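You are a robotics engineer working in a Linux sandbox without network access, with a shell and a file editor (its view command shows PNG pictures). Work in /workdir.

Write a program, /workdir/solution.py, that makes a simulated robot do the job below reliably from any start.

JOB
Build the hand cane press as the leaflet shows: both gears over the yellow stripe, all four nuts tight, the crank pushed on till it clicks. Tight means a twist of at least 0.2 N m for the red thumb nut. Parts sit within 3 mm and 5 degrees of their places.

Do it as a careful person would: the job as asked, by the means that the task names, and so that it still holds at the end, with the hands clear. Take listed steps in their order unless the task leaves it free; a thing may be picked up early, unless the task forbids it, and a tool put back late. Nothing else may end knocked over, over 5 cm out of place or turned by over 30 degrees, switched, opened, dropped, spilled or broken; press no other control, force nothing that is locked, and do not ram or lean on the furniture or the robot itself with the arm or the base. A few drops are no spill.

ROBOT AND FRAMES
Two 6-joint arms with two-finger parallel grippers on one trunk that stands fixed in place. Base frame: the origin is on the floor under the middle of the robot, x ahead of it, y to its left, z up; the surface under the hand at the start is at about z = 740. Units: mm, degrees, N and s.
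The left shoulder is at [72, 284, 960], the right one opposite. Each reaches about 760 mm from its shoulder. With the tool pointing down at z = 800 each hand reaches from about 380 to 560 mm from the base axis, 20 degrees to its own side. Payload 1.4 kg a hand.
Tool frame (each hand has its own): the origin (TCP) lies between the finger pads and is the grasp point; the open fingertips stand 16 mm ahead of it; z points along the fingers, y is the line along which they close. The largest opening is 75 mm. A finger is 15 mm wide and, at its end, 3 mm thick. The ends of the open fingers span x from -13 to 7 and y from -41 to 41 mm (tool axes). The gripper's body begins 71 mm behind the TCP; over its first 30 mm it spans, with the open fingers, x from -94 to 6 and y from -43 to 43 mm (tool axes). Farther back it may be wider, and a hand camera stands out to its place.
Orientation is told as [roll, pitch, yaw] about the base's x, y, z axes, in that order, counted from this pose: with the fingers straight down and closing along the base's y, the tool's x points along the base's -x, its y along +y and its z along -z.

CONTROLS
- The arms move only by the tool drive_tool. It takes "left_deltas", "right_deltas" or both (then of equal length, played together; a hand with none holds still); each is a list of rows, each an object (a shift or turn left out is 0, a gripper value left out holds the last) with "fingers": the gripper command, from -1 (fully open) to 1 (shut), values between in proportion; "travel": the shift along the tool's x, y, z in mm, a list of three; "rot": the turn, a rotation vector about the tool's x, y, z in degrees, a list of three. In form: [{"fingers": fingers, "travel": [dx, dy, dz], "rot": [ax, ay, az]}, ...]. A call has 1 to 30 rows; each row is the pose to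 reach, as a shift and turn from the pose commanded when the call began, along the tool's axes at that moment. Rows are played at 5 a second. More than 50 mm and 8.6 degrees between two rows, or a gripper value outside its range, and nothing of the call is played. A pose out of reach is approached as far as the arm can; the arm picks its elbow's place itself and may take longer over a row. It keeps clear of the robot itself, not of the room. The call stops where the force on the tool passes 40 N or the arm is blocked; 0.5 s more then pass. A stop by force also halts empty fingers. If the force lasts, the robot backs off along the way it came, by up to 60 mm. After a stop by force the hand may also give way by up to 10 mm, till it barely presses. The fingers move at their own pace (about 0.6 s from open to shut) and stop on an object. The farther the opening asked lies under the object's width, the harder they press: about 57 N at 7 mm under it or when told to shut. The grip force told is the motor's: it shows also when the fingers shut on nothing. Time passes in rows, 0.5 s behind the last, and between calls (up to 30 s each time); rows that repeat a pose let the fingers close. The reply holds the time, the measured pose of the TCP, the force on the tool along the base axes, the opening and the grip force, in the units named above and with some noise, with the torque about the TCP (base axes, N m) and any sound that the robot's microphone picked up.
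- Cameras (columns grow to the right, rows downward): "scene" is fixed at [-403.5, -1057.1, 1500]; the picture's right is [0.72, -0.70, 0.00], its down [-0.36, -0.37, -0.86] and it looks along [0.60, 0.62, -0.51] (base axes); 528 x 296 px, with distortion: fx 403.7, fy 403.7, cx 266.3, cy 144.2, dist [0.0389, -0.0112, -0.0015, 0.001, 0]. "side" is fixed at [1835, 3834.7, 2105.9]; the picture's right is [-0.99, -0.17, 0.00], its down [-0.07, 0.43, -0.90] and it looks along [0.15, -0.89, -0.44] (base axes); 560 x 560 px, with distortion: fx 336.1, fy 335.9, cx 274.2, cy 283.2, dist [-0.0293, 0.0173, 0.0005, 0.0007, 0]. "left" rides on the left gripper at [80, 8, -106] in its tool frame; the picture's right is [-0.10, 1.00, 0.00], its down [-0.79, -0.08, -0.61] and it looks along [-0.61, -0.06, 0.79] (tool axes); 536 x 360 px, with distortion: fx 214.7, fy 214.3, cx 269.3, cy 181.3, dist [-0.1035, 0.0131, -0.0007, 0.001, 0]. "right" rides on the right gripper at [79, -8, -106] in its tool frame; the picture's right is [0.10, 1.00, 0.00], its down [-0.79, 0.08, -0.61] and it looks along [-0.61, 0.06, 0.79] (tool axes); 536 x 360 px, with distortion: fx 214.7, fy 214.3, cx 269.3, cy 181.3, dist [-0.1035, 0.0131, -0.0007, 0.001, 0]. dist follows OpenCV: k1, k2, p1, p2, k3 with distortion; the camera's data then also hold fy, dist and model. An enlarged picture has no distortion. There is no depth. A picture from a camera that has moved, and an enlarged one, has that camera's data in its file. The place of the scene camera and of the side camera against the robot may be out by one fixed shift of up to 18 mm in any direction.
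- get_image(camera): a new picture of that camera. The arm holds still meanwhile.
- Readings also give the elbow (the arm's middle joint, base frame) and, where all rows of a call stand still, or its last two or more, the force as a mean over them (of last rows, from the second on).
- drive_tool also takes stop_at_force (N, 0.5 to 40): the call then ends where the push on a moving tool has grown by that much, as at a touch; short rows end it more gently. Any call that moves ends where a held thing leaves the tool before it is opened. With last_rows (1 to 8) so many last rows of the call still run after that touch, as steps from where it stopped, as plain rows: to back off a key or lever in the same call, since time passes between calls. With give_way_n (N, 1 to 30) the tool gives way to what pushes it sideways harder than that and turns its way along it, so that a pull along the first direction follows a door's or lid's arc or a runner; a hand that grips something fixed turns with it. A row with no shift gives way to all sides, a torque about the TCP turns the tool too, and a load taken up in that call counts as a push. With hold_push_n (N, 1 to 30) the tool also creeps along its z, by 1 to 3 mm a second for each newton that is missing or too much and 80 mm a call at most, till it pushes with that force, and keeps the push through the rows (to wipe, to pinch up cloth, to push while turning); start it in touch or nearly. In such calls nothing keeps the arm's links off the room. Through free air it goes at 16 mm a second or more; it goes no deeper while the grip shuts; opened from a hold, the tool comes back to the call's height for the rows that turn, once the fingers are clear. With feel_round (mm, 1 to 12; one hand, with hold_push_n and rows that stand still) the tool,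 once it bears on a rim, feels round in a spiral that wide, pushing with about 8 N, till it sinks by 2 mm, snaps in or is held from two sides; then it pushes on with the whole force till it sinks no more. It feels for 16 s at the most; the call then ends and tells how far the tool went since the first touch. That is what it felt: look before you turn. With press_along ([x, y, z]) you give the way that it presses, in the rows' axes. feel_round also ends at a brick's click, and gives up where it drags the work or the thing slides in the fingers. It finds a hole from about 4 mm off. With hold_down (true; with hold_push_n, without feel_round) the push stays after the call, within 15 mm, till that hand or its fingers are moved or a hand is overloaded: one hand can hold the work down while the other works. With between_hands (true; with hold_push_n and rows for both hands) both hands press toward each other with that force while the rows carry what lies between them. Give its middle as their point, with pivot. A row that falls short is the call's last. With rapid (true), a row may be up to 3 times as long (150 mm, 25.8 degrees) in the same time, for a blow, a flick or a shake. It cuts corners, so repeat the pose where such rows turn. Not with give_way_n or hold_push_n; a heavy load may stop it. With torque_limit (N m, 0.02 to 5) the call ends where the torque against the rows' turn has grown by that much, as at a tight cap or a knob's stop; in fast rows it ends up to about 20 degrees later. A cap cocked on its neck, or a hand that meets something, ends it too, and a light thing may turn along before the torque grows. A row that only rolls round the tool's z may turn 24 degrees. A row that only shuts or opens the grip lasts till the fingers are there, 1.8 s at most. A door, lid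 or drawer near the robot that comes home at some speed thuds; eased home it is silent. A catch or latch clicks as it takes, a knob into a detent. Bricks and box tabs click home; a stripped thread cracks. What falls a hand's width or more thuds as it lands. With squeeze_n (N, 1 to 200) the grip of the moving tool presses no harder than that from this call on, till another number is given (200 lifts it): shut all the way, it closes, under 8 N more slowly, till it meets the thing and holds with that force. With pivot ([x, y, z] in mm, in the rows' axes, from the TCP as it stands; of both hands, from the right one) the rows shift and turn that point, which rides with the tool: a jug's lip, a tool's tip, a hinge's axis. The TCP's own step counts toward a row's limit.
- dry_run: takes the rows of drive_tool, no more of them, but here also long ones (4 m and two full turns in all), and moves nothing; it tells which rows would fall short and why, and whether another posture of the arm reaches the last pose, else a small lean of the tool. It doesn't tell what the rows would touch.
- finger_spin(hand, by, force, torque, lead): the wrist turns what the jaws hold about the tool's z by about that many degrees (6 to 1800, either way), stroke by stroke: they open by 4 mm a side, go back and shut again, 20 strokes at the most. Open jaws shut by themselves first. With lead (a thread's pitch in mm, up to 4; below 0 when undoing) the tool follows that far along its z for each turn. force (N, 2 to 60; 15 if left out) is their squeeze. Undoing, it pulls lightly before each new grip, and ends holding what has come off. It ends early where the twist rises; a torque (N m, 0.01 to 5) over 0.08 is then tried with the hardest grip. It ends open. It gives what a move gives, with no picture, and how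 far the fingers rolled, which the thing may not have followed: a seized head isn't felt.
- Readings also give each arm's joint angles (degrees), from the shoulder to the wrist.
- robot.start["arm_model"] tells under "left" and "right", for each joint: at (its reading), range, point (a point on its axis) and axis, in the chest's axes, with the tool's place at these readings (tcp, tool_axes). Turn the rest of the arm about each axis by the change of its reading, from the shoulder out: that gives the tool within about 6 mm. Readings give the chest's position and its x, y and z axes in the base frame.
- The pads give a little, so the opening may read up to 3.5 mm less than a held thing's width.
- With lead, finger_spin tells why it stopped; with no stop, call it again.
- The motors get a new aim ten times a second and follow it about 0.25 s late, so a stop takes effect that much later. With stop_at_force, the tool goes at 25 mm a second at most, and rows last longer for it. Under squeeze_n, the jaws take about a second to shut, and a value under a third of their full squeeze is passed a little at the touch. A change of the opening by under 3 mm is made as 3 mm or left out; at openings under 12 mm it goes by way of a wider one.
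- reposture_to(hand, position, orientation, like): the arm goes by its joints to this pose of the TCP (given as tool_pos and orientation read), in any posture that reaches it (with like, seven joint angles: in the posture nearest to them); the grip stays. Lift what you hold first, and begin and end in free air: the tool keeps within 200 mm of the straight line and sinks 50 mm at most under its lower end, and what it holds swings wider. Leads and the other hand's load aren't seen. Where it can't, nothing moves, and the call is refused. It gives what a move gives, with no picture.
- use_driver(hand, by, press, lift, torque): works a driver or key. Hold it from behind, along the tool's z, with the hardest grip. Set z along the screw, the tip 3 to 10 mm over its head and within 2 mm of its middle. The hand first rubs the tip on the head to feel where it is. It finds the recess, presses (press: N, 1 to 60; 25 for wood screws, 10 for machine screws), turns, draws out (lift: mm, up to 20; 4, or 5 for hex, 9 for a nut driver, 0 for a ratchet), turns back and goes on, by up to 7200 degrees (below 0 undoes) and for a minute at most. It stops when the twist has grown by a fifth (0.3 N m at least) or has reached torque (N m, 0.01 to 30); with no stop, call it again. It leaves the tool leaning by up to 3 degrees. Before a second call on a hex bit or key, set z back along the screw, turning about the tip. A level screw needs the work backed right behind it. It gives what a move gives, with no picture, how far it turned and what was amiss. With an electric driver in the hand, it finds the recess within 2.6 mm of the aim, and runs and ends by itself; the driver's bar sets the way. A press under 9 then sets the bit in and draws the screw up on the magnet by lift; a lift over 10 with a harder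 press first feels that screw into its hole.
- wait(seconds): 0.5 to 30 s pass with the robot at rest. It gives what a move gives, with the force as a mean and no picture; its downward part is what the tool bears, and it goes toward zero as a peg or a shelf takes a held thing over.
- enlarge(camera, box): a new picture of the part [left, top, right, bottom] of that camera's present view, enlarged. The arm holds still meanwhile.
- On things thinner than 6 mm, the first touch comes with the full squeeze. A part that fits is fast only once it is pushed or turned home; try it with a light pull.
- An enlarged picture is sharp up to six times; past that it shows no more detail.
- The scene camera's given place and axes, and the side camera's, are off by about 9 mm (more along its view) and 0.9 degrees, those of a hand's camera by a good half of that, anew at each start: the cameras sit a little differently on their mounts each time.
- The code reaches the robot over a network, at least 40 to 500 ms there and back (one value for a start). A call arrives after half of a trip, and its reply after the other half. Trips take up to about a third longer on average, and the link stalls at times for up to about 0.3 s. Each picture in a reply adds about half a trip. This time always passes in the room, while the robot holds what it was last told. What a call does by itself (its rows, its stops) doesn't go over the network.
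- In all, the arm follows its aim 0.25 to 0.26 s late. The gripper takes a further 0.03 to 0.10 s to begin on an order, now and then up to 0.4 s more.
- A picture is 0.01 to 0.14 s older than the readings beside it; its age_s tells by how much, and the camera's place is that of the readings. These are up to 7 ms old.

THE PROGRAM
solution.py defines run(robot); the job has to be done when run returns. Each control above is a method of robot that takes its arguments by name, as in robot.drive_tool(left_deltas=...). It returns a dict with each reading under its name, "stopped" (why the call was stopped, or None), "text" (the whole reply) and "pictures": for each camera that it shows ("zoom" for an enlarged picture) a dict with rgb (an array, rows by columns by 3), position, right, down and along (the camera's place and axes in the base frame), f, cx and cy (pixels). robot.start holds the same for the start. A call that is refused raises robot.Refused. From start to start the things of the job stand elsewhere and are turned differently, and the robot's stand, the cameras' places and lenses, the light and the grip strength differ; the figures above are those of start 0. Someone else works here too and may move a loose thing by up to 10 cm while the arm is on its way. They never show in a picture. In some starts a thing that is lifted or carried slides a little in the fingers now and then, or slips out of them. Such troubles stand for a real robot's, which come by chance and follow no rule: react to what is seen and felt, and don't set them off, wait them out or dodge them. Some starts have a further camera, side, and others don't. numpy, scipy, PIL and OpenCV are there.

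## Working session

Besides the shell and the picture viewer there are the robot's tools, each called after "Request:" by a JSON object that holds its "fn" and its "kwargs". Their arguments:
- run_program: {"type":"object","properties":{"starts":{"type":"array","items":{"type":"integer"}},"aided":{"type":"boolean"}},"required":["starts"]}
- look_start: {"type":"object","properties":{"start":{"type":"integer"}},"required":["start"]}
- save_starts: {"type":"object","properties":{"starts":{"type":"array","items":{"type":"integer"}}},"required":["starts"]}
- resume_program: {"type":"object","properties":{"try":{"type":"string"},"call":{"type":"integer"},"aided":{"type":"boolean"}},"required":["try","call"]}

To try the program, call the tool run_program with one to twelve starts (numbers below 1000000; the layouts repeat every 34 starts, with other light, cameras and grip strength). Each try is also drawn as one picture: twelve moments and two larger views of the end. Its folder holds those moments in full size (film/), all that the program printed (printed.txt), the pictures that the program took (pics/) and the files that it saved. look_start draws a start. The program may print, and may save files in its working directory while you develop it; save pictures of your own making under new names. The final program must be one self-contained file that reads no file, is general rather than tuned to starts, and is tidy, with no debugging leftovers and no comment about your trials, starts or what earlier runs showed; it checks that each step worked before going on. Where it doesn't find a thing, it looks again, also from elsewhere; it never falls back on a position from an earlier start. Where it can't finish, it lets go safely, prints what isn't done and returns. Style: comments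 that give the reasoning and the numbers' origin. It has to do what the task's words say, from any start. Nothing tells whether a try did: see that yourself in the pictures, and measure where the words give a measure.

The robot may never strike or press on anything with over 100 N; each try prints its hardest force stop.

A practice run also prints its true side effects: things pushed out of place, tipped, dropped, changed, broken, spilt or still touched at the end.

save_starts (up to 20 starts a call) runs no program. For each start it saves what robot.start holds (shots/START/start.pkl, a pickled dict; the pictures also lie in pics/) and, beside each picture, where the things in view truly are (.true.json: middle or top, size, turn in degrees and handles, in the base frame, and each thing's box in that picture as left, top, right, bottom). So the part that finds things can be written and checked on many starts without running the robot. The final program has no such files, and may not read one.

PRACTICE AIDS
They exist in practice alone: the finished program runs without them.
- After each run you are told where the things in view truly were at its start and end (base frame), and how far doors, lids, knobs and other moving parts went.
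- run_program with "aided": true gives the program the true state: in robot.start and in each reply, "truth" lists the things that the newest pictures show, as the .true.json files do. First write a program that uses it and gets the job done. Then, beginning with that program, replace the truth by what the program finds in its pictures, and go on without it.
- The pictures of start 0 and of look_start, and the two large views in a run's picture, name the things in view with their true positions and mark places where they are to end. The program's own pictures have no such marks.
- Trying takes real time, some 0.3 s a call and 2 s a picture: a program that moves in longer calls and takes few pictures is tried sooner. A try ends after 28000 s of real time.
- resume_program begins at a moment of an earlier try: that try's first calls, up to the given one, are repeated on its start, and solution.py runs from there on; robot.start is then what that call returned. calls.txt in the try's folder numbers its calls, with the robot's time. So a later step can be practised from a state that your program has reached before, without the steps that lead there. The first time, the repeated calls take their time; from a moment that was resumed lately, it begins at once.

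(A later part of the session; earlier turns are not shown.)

```bash
cd /workdir; cat src/80_grips.py src/85_plan.py
```

```text
# ----------------------------------------------------------------------------
# The room that a hand takes up, the grips on each kind of part, and the parts' places
# ----------------------------------------------------------------------------
PLAY = 5.0        # room between each open finger and the part
AMPLE = 8.0       # more clearance than this makes no difference


def hand_samples():
    """Points on one finger, and on the rest of the hand, each with the margin it needs as a fourth column."""
    tip = prism('z', [16], [(-6, 0), (6, 0), (6, 3), (-6, 3)])      # the fingertips stand 16 mm ahead of the TCP
    first, *others = finger_pieces(0)
    end, root = Shape([np.vstack([tip, first]), others[0]], pitch=4), Shape(others[1:], pitch=9)
    finger = [np.vstack([s.points[s.sharp], s.skin]) for s in (end, root)]
    finger = np.vstack([np.c_[p, np.full(len(p), margin)] for p, margin in zip(finger, (0.5, 1.5))])
    body = Shape([box((-91, 4), (-40, 40), (-98, -70))], pitch=9)
    rack = box(np.linspace(-91, 3, 12), np.linspace(-36, 36, 9), [-69])      # close enough together to meet a stud
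    rest = [(np.vstack([body.points, body.skin, rack]), 5), (lathe('z', [(z, 22) for z in range(-110, -200, -15)], (-44, 0), 10), 12),
            (np.linspace((-20, 0, -124), (80, 0, -116), 12), 8), ([(86, y, -114) for y in (-8, 8)], 14)]      # wrist, camera
    return finger, np.vstack([np.c_[p, np.full(len(p), margin)] for p, margin in rest])


FINGER_SAMPLES, BODY_SAMPLES = hand_samples()
HAND_SAMPLES = np.vstack([FINGER_SAMPLES, FINGER_SAMPLES * (1, -1, 1, 1), BODY_SAMPLES]).astype(np.float32)
HAND_OPENS = np.repeat(np.float32([0.5, -0.5, 0]), [len(FINGER_SAMPLES), len(FINGER_SAMPLES), len(BODY_SAMPLES)])


def hand_points(tools, openings):
    tools = np.asarray(tools, np.float32)
    points = HAND_SAMPLES[:, :3] @ tools[:, :3, :3].transpose(0, 2, 1) + tools[:, None, :3, 3]
    return points + (np.float32(openings).reshape(-1, 1) * HAND_OPENS)[..., None] * tools[:, None, :3, 1]


def room(points, margins, solids):
    """For each row of points, the least distance to the solids less the points' margins, at most AMPLE."""
    out = np.full(len(points), AMPLE)
    reach = AMPLE + margins
    for shape, T in solids:
        corners = apply(T, shape.probes)
        rows, columns = np.nonzero(points[..., 2] - reach < corners[:, 2].max())
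        near = points[rows, columns]
        for k in (0, 1):
            keep = np.abs(near[:, k] - corners[:, k].mean()) < np.ptp(corners[:, k]) / 2 + reach[columns]
            rows, columns, near = rows[keep], columns[keep], near[keep]
        for i in range(0, len(rows), 20000):
            part = slice(i, i + 20000)
            np.minimum.at(out, rows[part], shape.distance(apply(inv(T), near[part])) - margins[columns[part]])
    return out


def pinches(point, across, down, width, angles, backs, cost=0.0):
    """Grips that close along across, at point. The fingers point along down, turned about across by each
    of the angles; the TCP stays so many mm (backs) short of the point. Each is (tool pose, width, cost)."""
    for a, (rank, back), side in itertools.product(angles, enumerate(backs), (1, -1)):
        y, z = side * np.array(across), from_rotvec(np.array(across) * a) @ down
        yield pose(point - back * z, np.array([np.cross(y, z), y, z]).T), width, cost + 0.6 * rank


def give_grips(kind, *families):
    """Keeps the grips that differ and in which only the pads touch the part. kind.grips[i, j] is grip i on twin j."""
    tools, widths, costs = [np.array(a) for a in zip(*itertools.chain(*families))]
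    free = room(hand_points(tools, widths + 4), HAND_SAMPLES[:, 3], [(kind.shape, np.eye(4))]) > 0
    kept = []
    for i in np.flatnonzero(free):
        if not kept or np.abs((kind.twins @ tools[i])[:, None] - tools[kept]).max((2, 3)).min() > 0.01:
            kept.append(i)
    kind.grips, kind.widths, kind.grip_costs = kind.twins @ tools[kept][:, None], widths[kept], costs[kept]


def block_grips(half):
    """Across the faces, as it goes between the posts; or across a flange, to stand it up."""
    return (pinches((0, 0, half - 10), X_AXIS, -UP, 25, range(-180, 180, 10), (2, 6, 10, 14)),
            pinches((10.6, 0, half - 13.8), Y_AXIS, -X_AXIS, 40, range(-105, 106, 15), (0, 4), 2))


def roller_grips():
    """Across the body. The gear draws the centre of weight some 10 mm its way."""
    return [pinches((x, 0, 0), Y_AXIS, -UP, 49, range(-50, 51, 10), (2,), ((x + 10) / 25) ** 2) for x in range(-40, 41, 10)]


for block, half in ((BRASS, 13.8), (WHITE, 26.8), (BLACK, 12.8)):
    give_grips(block, *block_grips(half))
for roller in (SHORT, LONG):
    give_grips(roller, *roller_grips())
give_grips(NUT, pinches((0, 0, 3), Y_AXIS, -UP, 25, range(-180, 180, 10), (6, 8, 10)))
give_grips(BRIDGE, *[pinches((0, y, 3), X_AXIS, -UP, 22, range(-70, 71, 10), (6, 8.5, 11), y / 10) for y in (0, 15)])
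give_grips(FEED, pinches((0, 0, 3), X_AXIS, -UP, 48, range(-70, 71, 10), (5, 7.5)),
           pinches((21, 0, 0), Y_AXIS, -UP, 31, range(-180, 180, 15), (3, 6), 2))
give_grips(PAN, *[pinches((x, 0, 2), Y_AXIS, -UP, 56, range(-50, 51, 10), (5, 8), (x / 35) ** 2) for x in range(0, 45, 4)])
give_grips(STRAINER, pinches((0, 0, 7), X_AXIS, -UP, 40, range(-60, 61, 10), (8.5, 11)),
           pinches((0, 0, 7), Y_AXIS, -UP, 3, range(-50, 51, 10), (8.5, 11), 1))
give_grips(CRANK, *[pinches((x, 0, 0), rot('x', a) @ Y_AXIS, -X_AXIS, 25, range(-120, 121, 15), [back], x / 3 - 5)
                    for a in range(0, 180, 30) for x, back in ((15, 4), (18, 6), (19, 9))],
           pinches((12, 0, 0), X_AXIS, -UP, 24, range(-150, 151, 15), (3, 6), 3),
           *[pinches((36, 0, -73), a, -X_AXIS, 20, range(-135, 136, 15), (5, 8), 4) for a in (Y_AXIS, UP)])


class Place:
    """Where a part belongs, in press axes. way: the offsets from there along which it comes in, the farthest
    first; the hand looks and corrects at those listed in stations. drop: how far it may slide down by itself.
    lean: by how many degrees it is tipped about x at each offset, and spin: by how many for good."""

    def __init__(self, kind, where, way, stations, drop=0.0, lean=(), spin=0):
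        self.kind, self.pose, self.stations, self.drop = kind, pose(where, rot('x', spin)), stations, drop
        self.way = [pose(np.add(where, offset), rot('x', spin + a)) for offset, a in itertools.zip_longest(way, lean, fillvalue=0)]
        self.part = None


def from_above(kind, where, mouths, drop=0.0):
    """mouths: the heights of its underside at which to look; it starts clear of the studs."""
    foot = where[2] + kind.lowest(np.eye(3))
    return Place(kind, where, [(0, 0, z - foot) for z in (STUD_TOP + 22, *mouths)], range(1, len(mouths) + 1), drop)


def leaflet():
    """The leaflet's steps in their order, each a list of places. The heights stack up from the parts' sizes."""
    sides, mouth = (CHEEK_X, -CHEEK_X), POST_TOP + 6
    return [[Place(PAN, (0, 0, FLOOR_TOP + 13.6), [(0, -85, 156), (0, 0, 152), (0, 0, 75), (0, 0, 14)], [1, 2], 3, (12, 12))],
            [from_above(STRAINER, (0, 0, FLOOR_TOP + 14), (mouth + 4, FLOOR_TOP + 35), 3)],
            [from_above(BRASS, (x, 0, WALL_TOP + 15), (mouth,), 60) for x in sides],
            [from_above(SHORT, (0, 0, WALL_TOP + 29.5), (mouth, WALL_TOP + 32), 3)],
            [from_above(WHITE, (x, 0, WALL_TOP + 56), (mouth,), 30) for x in sides],
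            [from_above(LONG, (0, 0, WALL_TOP + 83), (mouth, WALL_TOP + 86), 3)],
            [from_above(BLACK, (x, 0, WALL_TOP + 96), (mouth,), 22) for x in sides],
            [from_above(BRIDGE, (x, 0, POST_TOP + 7.5), (STUD_TOP + 5,), 3) for x in sides],
            [from_above(NUT, (x, y, POST_TOP + 22.5), (STUD_TOP + 5,)) for y in (STUD_Y, -STUD_Y) for x in sides],
            [Place(FEED, (0, PIN_Y, PIER_TOP + 12.5), [(0, -35, 110), (0, -35, 30), (0, -2, 23)], [2], 3)],
            # The roller turns, so one of these will do for the crank; best with its arm hanging down.
            [Place(CRANK, (86, 0, WALL_TOP + 83), [(45, 0, 40), (45, 0, 0), (23, 0, 0)], [2], spin=a) for a in range(-90, 121, 30)]]


# ----------------------------------------------------------------------------
# Planning: which hand takes a part how, and where it is put down on the way
# ----------------------------------------------------------------------------
HOVER = 60.0      # above a grip, the fingertips then clear the tallest loose part
CRADLES = Shape(mirrored([box((56, 68), (-18, 18), (-32, 0))], 'x'), pitch=10)


def strain(q):
    """The cost of a posture: it grows toward the joints' limits."""
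    s = slack(q)
    return np.where(s > 4, (np.maximum(14 - s, 0) / 5) ** 2, np.inf)


def tightness(clearance):
    return np.where(clearance > 0, 4 * (1 - clearance / AMPLE) ** 2, np.inf)


def lifted(tools, mm):
    """Tool poses raised by so many mm, in the plane of the pads so that they slide off what they held."""
    out = np.array(tools)
    y = out[..., :3, 1]
    out[..., :3, 3] += mm * unit(UP - y[..., 2:] * y)
    return out


class World:
    """What is known to lie where."""

    def __init__(self, press, ground):
        self.press, self.ground, self.parts, self.fixtures = press, ground, [], []

    def solids(self, *without, press=None):
        press = self.press if press is None else press
        return ([(FRAME, press)] + self.fixtures +
                [(p.kind.shape, press @ p.pose if p.fitted else p.pose) for p in self.parts if p not in without])

    def hovering(self, kind, T):
        """How far a part at pose T would be above its rest on the table, a board or (5 mm higher) cradles."""
        corners = apply(T, kind.shape.corners)
        return (corners[:, 2] - self.ground.height(corners)).min() - 5 * (kind in (SHORT, LONG))

    def clearance(self, side, tools, openings, solids, load=None, spare=0.0):
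        """Of the hand and forearm at each tool pose, and of the points (tool axes) of what it holds.

        It is reckoned up to AMPLE + spare.
        """
        q = joints(side, tools)
        reach, height = wrist_point(q)
        wrist = shoulder(side) + rot('z', q[:, 0])[..., 0] * (reach[:, None] + 20) + UP * height[:, None]
        knuckle = tools[:, :3, 3] - HAND * tools[:, :3, 2] - TCP_OFF_AXIS * tools[:, :3, 0]
        points, margins = [hand_points(tools, openings), np.stack([wrist, knuckle], 1)], [HAND_SAMPLES[:, 3], [48, 48]]
        if load is not None:
            points.append(load @ tools[:, :3, :3].transpose(0, 2, 1) + tools[:, None, :3, 3])
            margins.append(np.full(len(load), 3))
        points, margins = np.concatenate(points, 1).astype(np.float32), np.concatenate(margins)
        out = room(points, margins + spare, solids) + spare
        rows, columns = np.nonzero(points[..., 2] - margins < TABLE_Z + BOARD + AMPLE + spare)
        low = points[rows, columns]
        # A fingertip that brushes the table does no harm, so less room is wanted there.
        np.minimum.at(out, rows, 3 * (low[:, 2] - margins[columns] - self.ground.height(low)))
        # The leaflet leans back by about a third of its height.
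        some = points[:, ::7]
        return np.minimum(out, (25 + 0.35 * (some[..., 2] - TABLE_Z) - self.ground.beyond(some)).min(1))

    def reach_costs(self, side, kind, T):
        """The cost of each grip on a part at rest at pose T (or a stack of poses), whatever is in the way."""
        tools = T[..., None, None, :, :] @ kind.grips
        cost = np.full(tools.shape[:-2], np.inf)
        down = (tools[..., 2, 2] < -0.15) & (np.abs(tools[..., 2, 1]) < 0.9)
        tools = tools[down]
        cost[down] = (np.maximum(strain(joints(side, tools)), strain(joints(side, lifted(tools, HOVER))))
                      + (1 + tools[:, 2, 2]) ** 2 * 4)
        return cost

    def table_costs(self, side, kind, T, solids, wanted=True):
        """As reach_costs for the wanted grips, with the solids and the table in the way."""
        cost = np.where(np.reshape(wanted, (-1, 1)), self.reach_costs(side, kind, T), np.inf)
        for mm in (0, 25, HOVER):
            i, j = np.nonzero(cost < np.inf)
            if len(i):
                tight = tightness(self.clearance(side, lifted(T @ kind.grips[i, j], mm), kind.widths[i] + 2 * PLAY, solids))
                cost[i, j] += tight if mm == 0 else 0.2 * tight
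        return cost

    def place_costs(self, side, place, press):
        """The cost of each grip for fitting a part, and how far above its place the hand has to let go."""
        kind, solids = place.kind, [(FRAME, press)] + [(p.kind.shape, press @ p.pose) for p in self.parts if p.fitted]
        corners = [*place.way, place.pose]
        poses = corners[:1] + [T for a, b in zip(corners, corners[1:]) for T in line(a, b, 5 if place.drop > 10 else 15, 5)]
        cost = np.zeros(kind.grips.shape[:2])
        drop, going = np.full(cost.shape, np.inf), np.ones(cost.shape, bool)
        if kind is CRANK:    # it is pushed on by its hub; the farther the wrist is off the shaft's line, the more it bends
            going = (norm(kind.grips[..., 1:3, 3]) < 10) & (np.abs(kind.grips[..., 0, 1]) < 0.5)
            cost = (norm((kind.grips @ (-TCP_OFF_AXIS, 0, -HAND, 1))[..., 1:3]) / 60) ** 2 + angle(place.pose[:3, 2], UP) / 15
        for T in poses:
            i, j = np.nonzero(going)
            tools, offset = press @ T @ kind.grips[i, j], T[:3, 3] - place.pose[:3, 3]
            here = strain(joints(side, tools)) + np.where(tools[:, 2, 2] < 0.1, 0, np.inf)
            ok = here < np.inf
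            if ok.any():
                here[ok] += tightness(self.clearance(side, tools[ok], kind.widths[i[ok]] + 7, solids) + 0.5)
            ok = here < (np.where(norm(offset) < place.drop, 2 + cost[i, j], np.inf) if place.drop > 10 else np.inf)
            going[i, j] = ok
            cost[i[ok], j[ok]], drop[i[ok], j[ok]] = np.maximum(cost[i, j], here)[ok], norm(offset)
        cost = np.where(drop <= place.drop + 0.1, cost + drop / 15, np.inf)
        if kind is NUT:      # the farther the hand can turn clockwise, twin by twin, the fewer strokes it takes
            stroke = 15 * np.cumprod([np.roll(cost < np.inf, k, axis=1) for k in range(1, 16)], axis=0).sum(0)
            cost = np.where(stroke >= 60, cost / 3 + 900 / np.maximum(stroke, 1) + 12 * (1 + kind.grips[..., 2, 2]), np.inf)
        return cost, drop

    def free_spots(self, kind, solids):
        """Level spots well inside the table's edge that are clear of the solids: (cost, place), the best first."""
        ground, radius = self.ground, kind.shape.radius
        spots = ground.cells[::5, ::5].reshape(-1, 3).copy()
        spots = spots[(ground.within(ground.table, spots) > radius + 15) & (ground.beyond(spots) < -radius)
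                      & (np.abs(ground.on_board(spots)) > min(radius, 55) + 3)]
        spots[:, 2] = ground.height(spots)
        clear = np.min([shape.distance(apply(inv(T), spots + (0, 0, z))) for shape, T in solids for z in (5, 25)], axis=0) - radius
        cost = (np.maximum(55 - clear, 0) / 20) ** 2 + (norm(spots[:, :2] - (400, 0)) / 250) ** 2
        found = []
        for k in np.argsort(cost):
            if clear[k] > 6 and len(found) < 16 and all(norm(spots[k] - other) > 40 for _, other in found):
                found.append((cost[k], spots[k]))
        return found

    def stopover(self, part, starts, ends, keep_out=()):
        """Where to put a part down so that a hand can take it to its place from there.

        starts and ends: for each side, the costs of the grips for taking it now and for fitting it. If no
        one stop will do, it is brought more upright. Returns (cost, side, pose, that side's grip costs there).
        """
        kind, solids = part.kind, self.solids(part) + list(keep_out)
        rests = kind.flat[::1 if len(kind.twins) > 4 else 3]
        spots = self.free_spots(kind, solids)
        if not spots:
            return None
        poses = np.array([pose(spot - R @ kind.shape.middle * (1, 1, 0) - UP * kind.lowest(R), R) for _, spot in spots for R in rests])
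        upright = (poses[:, None] @ kind.twins)[..., 2, 2].max(1)
        extra = np.repeat([cost for cost, _ in spots], len(rests)) + 3 * (1 - upright)
        first = {side: cost.min(1) + kind.grip_costs for side, cost in starts.items()}
        last = {side: cost.min(1) + kind.grip_costs for side, cost in ends.items()}

        def total(there):
            down = np.min([(first[side] + there[side].min(-1)).min(-1) for side in there], axis=0)
            onward = np.min([(last[side] + there[side].min(-1)).min(-1) for side in there], axis=0)
            return down + np.minimum(onward, 60)

        bounds = extra + np.concatenate([total({side: self.reach_costs(side, kind, some) for side in starts})
                                         for some in np.array_split(poses, len(poses) // 40 + 1)])
        best, tried = (np.inf,), np.zeros(len(spots))
        for k in np.argsort(bounds):
            if bounds[k] > best[0] - 3 or tried.sum() >= 30:
                break
            if tried[k // len(rests)] < 4:
                tried[k // len(rests)] += 1
                there = {side: self.table_costs(side, kind, poses[k], solids, np.minimum(first[side], last[side]) < np.inf)
                         for side in starts}
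                if extra[k] + total(there) < best[0]:
                    side = min(there, key=lambda side: (first[side] + there[side].min(1)).min())
                    best = (extra[k] + total(there), side, poses[k], there[side])
        return best if best[0] < np.inf else None
```

```bash
cd /workdir; cat src/90_bench.py src/92_handle.py
```

```text
# ----------------------------------------------------------------------------
# Getting about, and getting to know the bench
# ----------------------------------------------------------------------------
class Unfinished(Exception):
    """A step could not be done."""


def folded(side, yaw):
    """A posture with the hand drawn in, high above the table; yaw counts outward."""
    return np.array([yaw * side, -8, 92, 78, 0, 0.0])


def seek_frame(picture, point):
    """The best (pose, score) for the press frame, turned any way, along the line of sight to a point."""
    poses = np.array([pose(picture.eye + k * (point - picture.eye) - 50 * UP, rot('z', a))
                      for a in range(-180, 180, 6) for k in np.geomspace(0.75, 1.33, 9)])
    fits = [fit(picture, FRAME, T, springs(30, 6), (24, 16, 10, 6), 'green', most=200)
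            for T in guesses(picture, FRAME, 'green', poses, 0.5, 10, 0.04)]
    T = max(fits, key=lambda found: found[1])[0]
    return max([fit(picture, FRAME, T @ twin, springs(30, 6), (10, 6, 4), 'green')[:2] for twin in HALF_TURN],
               key=lambda found: found[1])


class Bench:
    """Both hands, and what they have seen."""
    FRAME_MET = 0.55      # share of the frame's edges that a true fit meets

    def __init__(self, robot):
        self.robot, self.hands = robot, {side: Hand(robot, name) for name, side in SIDES.items()}
        self.world = None
        self.stands, self.sightings = [], []      # where the frame has stood; (hand, readings, stand, frame in the camera)

    # -- getting about -------------------------------------------------------
    def travel(self, hand, q, opening=None):
        """To posture q, over the lowest arch that is clear; the other hand gets out of the way first."""
        other = self.hands[-hand.side]
        if np.abs(other.q - folded(other.side, 20)).max() > 6:
            self.arch(other, folded(other.side, 20))
        return self.arch(hand, q, opening)

    def arch(self, hand, q, opening=None):
        start, world, best = hand.q, self.world, (-np.inf, None)
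        level = max(wrist_point(start)[1], wrist_point(q)[1])
        load = None if hand.part is None else apply(hand.held, hand.part.kind.shape.skin[::4])
        for height in [-np.inf, level] + [h for h in (130, 180, 230, 280, 330, 380) if h > level + 20]:
            corners = [start, raised(start, height), raised((start + q) / 2, height), raised(q, height), q]
            path = np.vstack([np.linspace(a, b, int(np.abs(b - a).max() / 2.5) + 2)[1:] for a, b in zip(corners, corners[1:])])
            tools = forward(hand.side, path)
            if world is None or world.ground is None:
                spare = min(height - 200, 0)      # with the wrist this high the hand clears the press
            else:
                # The arm trails its aim and cuts corners, so away from the ends it needs more room.
                way = np.cumsum(norm(np.diff(np.vstack([hand.tool[:3, 3], tools[:, :3, 3]]), axis=0)))
                wanted = np.minimum(0.25 * np.minimum(way, way[-1] - way) - 3, 22)
                spare = (world.clearance(hand.side, tools, max(hand.opening, opening or 0), world.solids(hand.part), load, 16)
                         - wanted).min()
            if spare > best[0] + 1:
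                best = (spare, corners[1:])
            if spare >= 0:
                break
        corners = [c for c, last in zip(best[1], [start] + best[1]) if np.abs(c - last).max() > 0.1] or [q]
        return hand.play(corners[:-1] + [q + DEADBAND * np.sign(q - ([start] + corners)[-2])], opening)

    def viewpoint(self, hand, point, distance, heading, dip, roll=0, off=16):
        """The posture nearest to looking at a point from so far along this heading and dip, or None.

        The point then shows off degrees from the tool's z, where the fingers don't hide it.
        """
        a, e, d = [v.ravel() for v in np.meshgrid(np.arange(-100, 101, 10), np.arange(15, 86, 5),
                                                  distance * np.array([0.8, 1, 1.2, 1.45, 1.75]))]
        aim = rot('z', a) @ rot('y', e)
        tools = np.tile(np.eye(4), (len(a), 1, 1))
        tools[:, :3, :3] = aim @ rot('x', roll) @ rot('y', off - 90) @ TOOL_DOWN
        tools[:, :3, 3] = point - d[:, None] * aim[..., 0] - tools[:, :3, :3] @ hand.mount[:3, 3]
        q = joints(hand.side, tools)
        ends = np.array([(0, 45, 16), (0, -45, 16), *box((0, -94), (-65, 65), [-58]), (95, 0, -106), (-44, 0, -200)])
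        ends = ends @ tools[:, :3, :3].transpose(0, 2, 1) + tools[:, None, :3, 3]
        local, bench = apply(inv(self.world.press), ends), apply(inv(self.stands[0]), ends)
        over_press = (np.abs(local[..., 0]) < 170) & (np.abs(local[..., 1]) < 150)
        # High over the loose parts and higher over the press; short of the leaflet, the trunk and the other arm.
        free = ((ends[..., 2] > TABLE_Z + np.where(over_press, 235, 140)) & (bench[..., 1] < 40) & (ends[..., 0] > 170)).all(1)
        free &= (slack(q) > 8) & (tools[:, 1, 3] * hand.side > -120)
        cost = np.where(free, ((a - heading) / 25) ** 2 + ((e - dip) / 10) ** 2 + (np.log(d / distance) / 0.15) ** 2, np.inf)
        return q[cost.argmin()] if free.any() else None

    # -- the frame as a gauge for the arms -------------------------------------
    def sight_frame(self, hand, picture, T, score):
        """Notes a sighting; then fits the arms' joint offsets and the frame's stands to all sightings."""
        if score < self.FRAME_MET:
            return False
        if not self.stands:
            self.stands.append(T)
        self.sightings.append((hand.side, hand.read_q, len(self.stands) - 1, inv(picture.camera) @ T))

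        def unpack(p):
            return {1: p[:6], -1: p[6:12]}, [pose((x, y, TABLE_Z), rot('z', a)) for x, y, a in p[12:].reshape(-1, 3)]

        def misfit(p):
            offsets, stands = unpack(p)
            # A sighting is good to about 1.5 mm and 0.3 degrees; the offsets are some 2 degrees.
            return np.concatenate([gap(stands[k], forward(side, q + offsets[side] + sag(q)) @ self.hands[side].mount @ C)
                                   / np.repeat((1.5, 0.3), 3) for side, q, k, C in self.sightings] + [p[:12] / 2])

        start = np.concatenate([self.hands[1].offsets, self.hands[-1].offsets] +
                               [(*S[:2, 3], np.degrees(np.arctan2(S[1, 0], S[0, 0]))) for S in self.stands])
        offsets, self.stands = unpack(least_squares(misfit, start, loss='soft_l1', f_scale=2).x)
        for side, offset in offsets.items():
            self.hands[side].offsets = offset
        self.world = self.world or World(None, None)
        self.world.press = self.stands[-1]
        return True

    def view_frame(self, hand, turned, dip, roll):
        """Sights the frame from the front, turned by so many degrees toward the hand's own side."""
        press = self.world.press
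        middle, front = apply(press, 70 * UP), np.degrees(np.arctan2(press[1, 1], press[0, 1]))
        q = self.viewpoint(hand, middle, 300, front - turned * hand.side, dip, roll, 22)
        if q is None or not self.travel(hand, q, WIDEST):
            return False
        picture = hand.look(apply(press, FRAME.probes), 25)
        T = guesses(picture, FRAME, 'green', press[None], 0.4, 1, 0.04)[0]
        T, score, _ = fit(picture, FRAME, T, springs(30, 6), (24, 16, 10, 6, 4), 'green')
        return self.sight_frame(hand, picture, T, score) or self.sight_frame(hand, picture, *seek_frame(picture, middle))

    def get_bearings(self):
        hands = list(self.hands.values())
        for hand in hands:
            hand.resync()
        drive_both(hands, [[folded(hand.side, -15)] for hand in hands], (WIDEST, WIDEST))
        for hand in hands:
            hand.find_mount()
        for yaw, hand in itertools.product((-15, -40, 10), hands):
            if self.stands:
                break
            self.travel(hand, folded(hand.side, yaw))
            picture = hand.look()
            stats, middles = cv2.connectedComponentsWithStats((picture.colour('green') > 0.5).astype(np.uint8))[2:]
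            points = picture.on_level(middles[1:], TABLE_Z + 50)
            areas = stats[1:, 4] * (norm(points[:, :2]) < 950) * (points[:, 0] > 150)      # within the arms' reach
            for k in np.argsort(-areas)[:2]:
                if areas[k] > 100 and not self.stands:
                    close = hand.look(points[k], 160)
                    self.sight_frame(hand, close, *seek_frame(close, points[k]))
        if not self.stands:
            raise Unfinished('the press frame was not found')
        for hand in hands[::-1]:
            # Views that differ in every joint, so that each offset shows.
            seen = [self.view_frame(hand, *view) for view in ((0, 30, 0), (20, 50, 60), (35, 55, -60), (70, 35, 0), (20, 65, 0))]
            if not any(seen):
                raise Unfinished(f'the {hand.name} camera could not make out the press frame')

    # -- the loose parts -------------------------------------------------------
    def overview(self, hand, point, turned=0, distance=310, margin=160):
        """A picture of the table round a point, or None if the hand can't get a view of it."""
        toward = point - shoulder(hand.side)
        q = self.viewpoint(hand, point, distance, np.degrees(np.arctan2(toward[1], toward[0])) + turned, 65, 0, 14)
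        return hand.look(point, margin) if q is not None and self.travel(hand, q, WIDEST) else None

    def balance(self, hand, picture):
        """Sets a camera's gains by the table top in front of the frame."""
        points = apply(self.stands[0], box(range(-60, 61, 10), range(-200, -94, 10), [0]))
        points = points[picture.shows(points)]
        if len(points) > 20:
            shade = np.median(sample(picture.rgb, picture.project(points)[0][None])[0], axis=0)
            # A saturated channel tells nothing; green is the last to get there but blue.
            hand.gains[:] = TABLE_RGB / shade if shade.max() < 240 else TABLE_RGB[1] / shade[1]

    def tour(self, turned=0, distance=310):
        pictures = []
        for side, hand in self.hands.items():
            for x, y in ((50, -170), (200, -160), (360, -160), (360, 10), (200, 10)):
                picture = self.overview(hand, apply(self.stands[0], (-side * x, y, BOARD)), turned * side, distance)
                if picture is not None:
                    pictures.append(picture)
                    if x < 100 and len(self.stands) == 1:
                        self.balance(hand, picture)
        return pictures

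    def note_parts(self, pictures):
        """Adds to the world the missing parts that the pictures show."""
        world = self.world
        known = [Part(p.kind, world.press @ p.pose if p.fitted else p.pose) for p in world.parts]
        found = find_parts(pictures, world.ground, world.press, known)
        for part in found:
            part.pose = shift(z=-world.hovering(part.kind, part.pose)) @ part.pose
            if part.kind in (SHORT, LONG):
                world.fixtures.append((CRADLES, part.pose))
        world.parts += found
        return found

    def survey(self):
        pictures = self.tour()
        self.world.ground = Ground(pictures, self.stands[0])
        self.note_parts(pictures)
        if len(self.world.parts) < sum(kind.count for kind in KINDS):
            self.note_parts(self.tour(25, 260))


# ----------------------------------------------------------------------------
# Taking parts up and putting them down
# ----------------------------------------------------------------------------
class Handler(Bench):
    def relocate(self, picture, part, thorough):
        """Corrects a loose part's pose by a picture; False if it isn't there."""
        kind, screens = part.kind, [(shape, T, 1.0) for shape, T in self.world.solids(part) if shape is not CRADLES]
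        # From another posture the arm's errors shift things by up to 15 mm.
        T = guesses(picture, kind.shape, kind.colour, part.pose[None], 15 / kind.shape.radius, 1, 0.06)[0]
        ray = T[:3, 3] - picture.eye
        T[:3, 3] -= ray * self.world.hovering(kind, T) / ray[2]
        T = refine(picture, kind, T, springs((10, 10, 3), 6 if kind.leans else (0.6, 0.6, 6)), 4, screens)
        score, share = likeness(picture, kind, T, screens)
        if thorough and score < kind.sure + 0.05 and kind not in (SHORT, LONG):
            rival, other = recognise(picture, kind, picture.project(part.middle)[0], screens)
            if rival > score + 0.02:
                score, T = rival, other
        if score < kind.sure - (0.17 if thorough else 0.05) or share < 0.3:
            return False
        part.rise = self.world.hovering(kind, T)
        part.pose = shift(z=-part.rise) @ T
        return True

    def inspect(self, hand, part):
        """A close look at a part and its neighbours. If the part has gone, it is struck off."""
        world = self.world
        near = [p for p in world.parts if p is not part and not p.fitted and p.kind not in (SHORT, LONG)
                and norm(p.middle - part.middle) < 45 + p.kind.shape.radius + min(part.kind.shape.radius, 30)]
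        if near:
            picture = hand.look(np.vstack([apply(p.pose, p.kind.shape.probes) for p in near]), 15)
            for other in near:
                self.relocate(picture, other, False)
        if self.relocate(hand.look(apply(part.pose, part.kind.shape.probes), 24), part, True):
            return True
        world.parts.remove(part)
        self.search(part.middle)
        return False

    def search(self, point):
        """Looks for missing parts round a point, first with the hand that is nearer."""
        side = 1 if point[1] > 0 else -1
        for hand, turned in ((self.hands[side], 0), (self.hands[side], 30 * side), (self.hands[-side], 0)):
            picture = self.overview(hand, point, turned, margin=170)
            if picture is not None and self.note_parts([picture]):
                return True
        return False

    def take(self, part, side, onward):
        """Picks a part up. onward: what each grip, on each twin, will cost later. Returns the grip and twin."""
        hand, kind, world = self.hands[side], part.kind, self.world
        later = onward.min(1) + kind.grip_costs
        for looks in range(4):
            tools = part.pose @ kind.grips
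            costs = world.table_costs(side, kind, part.pose, world.solids(part), later < np.inf) + later[:, None]
            if looks:
                costs += (3 - np.einsum('ijkl,kl->ij', tools[..., :3, :3], hand.tool[:3, :3])) * 4      # rather stay as it is
            if costs.min() == np.inf:
                return None
            i, j = np.unravel_index(costs.argmin(), costs.shape)
            tool, step = tools[i, j], gap(hand.tool, lifted(tools[i, j], HOVER))
            if looks and norm(step[:3]) < 25 and norm(step[3:]) < 20 or looks == 3:
                break
            if not self.travel(hand, joints(side, lifted(tool, HOVER)), WIDEST) or not self.inspect(hand, part):
                return None
        # The fingers go down halfway between the part and its neighbours.
        openings = np.minimum(kind.widths[i] + 2 * PLAY + np.arange(0, 15, 2), WIDEST)
        clear = world.clearance(side, np.tile(tool, (len(openings), 1, 1)), openings, world.solids(part))
        opening = openings[np.minimum(clear + 1.5, (openings - kind.widths[i]) / 2).argmax()]
        tool, seen = shift(z=part.rise) @ tool, shift(z=part.rise) @ part.pose
        hand.glide(lifted(tool, HOVER), opening=opening)
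        down = hand.glide(tool, 10) and hand.settle(tool, 2.5, 2) < 4
        if down:
            hand.grip(0)
        if not down or not -5 < hand.opening - kind.widths[i] < 4.5:
            hand.grip(opening)
            hand.glide(lifted(hand.tool, HOVER), 10)
            return None
        j = onward[i].argmin()
        hand.part, hand.width, hand.weight = part, hand.opening, kind.weight
        hand.held = inv(hand.tool) @ seen @ kind.twins[costs[i].argmin()] @ inv(kind.twins[j])
        hand.held = hand.squared(hand.held, inv(kind.grips[i, j]))
        hand.glide(shift(z=HOVER) @ hand.tool, 12)
        return (i, j) if self.check_hold(hand) else None

    def check_hold(self, hand, press=None):
        """Looks how the part lies in the fingers. If it has left them, looks where it went."""
        part = hand.part
        kind, T = part.kind, hand.tool @ hand.held
        if hand.opening > hand.width - 2.5:
            picture = hand.look(apply(T, kind.shape.probes), 8)
            tool = hand.tool
            T = tool @ hand.held
            # The pads fix it across them; along them it may slide and swing.
            stiffness = springs((3, 0.7, 3), (1.5, 6, 1.5), tool[:3, :3])
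            screens = [(shape, S, 1.0) for shape, S in self.world.solids(part, press=press) if shape is not CRADLES]
            for mm in (3, 8):
                found = refine(picture, kind, T, stiffness, mm, screens)
                if likeness(picture, kind, found, screens)[0] > 0.4:      # glare may spoil the colour
                    hand.held = inv(tool) @ found
                    break
            return True
        hand.part, hand.weight = None, 0.0
        self.world.parts.remove(part)
        self.search(np.r_[T[:2, 3], TABLE_Z + BOARD])
        return False

    def let_go(self, hand, play=PLAY):
        hand.relax()
        hand.grip(min(hand.width + 2 + 2 * play, WIDEST))
        hand.part = None

    def put_down(self, hand, T):
        """Sets the held part on the table at pose T."""
        part = hand.part
        if not (self.travel(hand, joints(hand.side, shift(z=HOVER) @ T @ inv(hand.held))) and self.check_hold(hand)):
            return
        tool = T @ inv(hand.held)
        hand.glide(shift(z=3) @ tool, 10)
        hand.weight = 0.0
        hand.glide(shift(z=-3) @ tool)      # a little too low, so that it surely rests
        part.pose = hand.tool @ hand.held
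        self.let_go(hand)
        hand.glide(lifted(tool, HOVER), 12)

    def move(self, part, ends, keep_out=()):
        """Carries a part to a spot from which it is better taken; False if there is no way to."""
        world = self.world
        starts = {side: world.table_costs(side, part.kind, part.pose, world.solids(part)) for side in self.hands}
        stop = world.stopover(part, starts, ends, keep_out)
        if stop is None:
            return False
        _, side, T, there = stop
        if self.take(part, side, there):
            self.put_down(self.hands[side], T)
        return True

    # -- drawing the frame near --------------------------------------------------
    def draw_near(self, places):
        """Slides the frame along the lane between the boards, to where both hands can reach into it."""
        world, bench = self.world, self.world.press
        ways = np.arange(0, 181, 5)
        middles = apply(bench, ways[:, None] * -Y_AXIS)
        way = ways[(middles[:, 0] > 427) & (world.ground.within(world.ground.table, middles) > 70)].max(initial=0)
        if way < 15:
            return
        goal, lane = bench @ shift(y=-way), Shape([box((-108, 108), (-88 - way, 0), (0, 50))], pitch=40)
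        for _ in range(10):
            blocking = [p for p in world.parts if lane.distance(apply(inv(bench) @ p.pose, p.kind.shape.corners)).min() < 0]
            if not any(self.move(p, {side: world.place_costs(side, places[p.kind], goal)[0] for side in self.hands},
                                 [(lane, bench), (FRAME, goal)]) for p in blocking):
                break
        for splay in (12, 18, 15):
            if norm(gap(world.press, goal)[:3]) < 15:
                break
            self.drag(goal, splay)
            self.stands.append(world.press)
            seen = [self.view_frame(hand, *view) for hand in self.hands.values() for view in ((20, 50, 0), (60, 45, 0))]
            if not any(seen):
                raise Unfinished('the press frame was lost from sight')

    def drag(self, goal, splay):
        """Each hand pinches a pier, the low pillar at the front of a cheek, and they draw the frame to the goal.

        The hands point inward by splay degrees, or they would be too close to each other.
        """
        world, start, hands = self.world, self.world.press, list(self.hands.values())
        grips, stands = [], np.array([start, *line(start, goal, 30, 5)])
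        for hand in hands:
            across = rot('z', -hand.side * splay) @ X_AXIS
            options = np.array([T for T, _, _ in pinches((-hand.side * CHEEK_X, -60, 62), across, -UP, 15, range(20, 71, 5), [0])])
            tools = stands[:, None] @ options
            costs = strain(joints(hand.side, tools)).max(0) + tightness(world.clearance(hand.side, tools[0], 42, world.solids()))
            if costs.min() == np.inf:
                return
            grips.append(options[costs.argmin()])
        arrived = []
        for hand, grip in zip(hands, grips):
            self.arch(hand, joints(hand.side, start @ grip @ shift(z=-60)), 50)
            picture = hand.look(apply(start, FRAME.probes))
            seen = fit(picture, FRAME, start, springs(6, 1), (16, 10, 6, 4), 'green')[0]
            arrived.append(hand.glide(seen @ grip, 12, 42) and norm(gap(hand.tool, seen @ grip)[:3]) < 5)
        if all(arrived):
            for hand in hands:
                hand.grip(0)
            self.pull(hands, goal)
        drive_both(hands, [[hand.q] * 3 for hand in hands], (44, 44))
        drive_both(hands, [hand.led(hand.straight(hand.tool, shift(z=30) @ hand.tool @ shift(z=-50), 15)) for hand in hands])

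    def pull(self, hands, goal):
        aim = self.world.press
        grips = [inv(aim) @ hand.tool for hand in hands]
        pinched, leads = np.array([grip[:3, 3] for grip in grips]), np.zeros((2, 3))
        for _ in range(int(norm(gap(aim, goal)[:3]) / 12) + 10):
            # The arms give some 25 mm before the frame slides, so each aim leads by what its hand has lagged.
            # Across the lane they share one lead, so that they don't work against each other.
            lags = apply(inv(aim), [hand.tool[:3, 3] for hand in hands]) - pinched
            lags[:, 0], lags[:, 2] = lags[:, 0].mean(), 0
            if np.allclose(aim, goal) and norm(lags).max() < 4 or norm(leads).max() > 55:
                break
            leads, aim = leads - 0.6 * lags, line(aim, goal, 12, 2)[0]
            if not drive_both(hands, [[joints(hand.side, aim @ shift(*lead) @ grip)] for hand, grip, lead in zip(hands, grips, leads)]):
                break
        # The arms must stop pulling before the fingers open, or they would spring away.
        drive_both(hands, [[hand.q] * 2 for hand in hands])
        tools = np.array([hand.tool[:3, 3] for hand in hands])
        across, before = tools[1] - tools[0], pinched[1] - pinched[0]
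        R = rot('z', np.degrees(np.arctan2(across[1], across[0]) - np.arctan2(before[1], before[0])))
        self.world.press = pose(np.r_[(tools.mean(0) - R @ pinched.mean(0))[:2], TABLE_Z], R)
```

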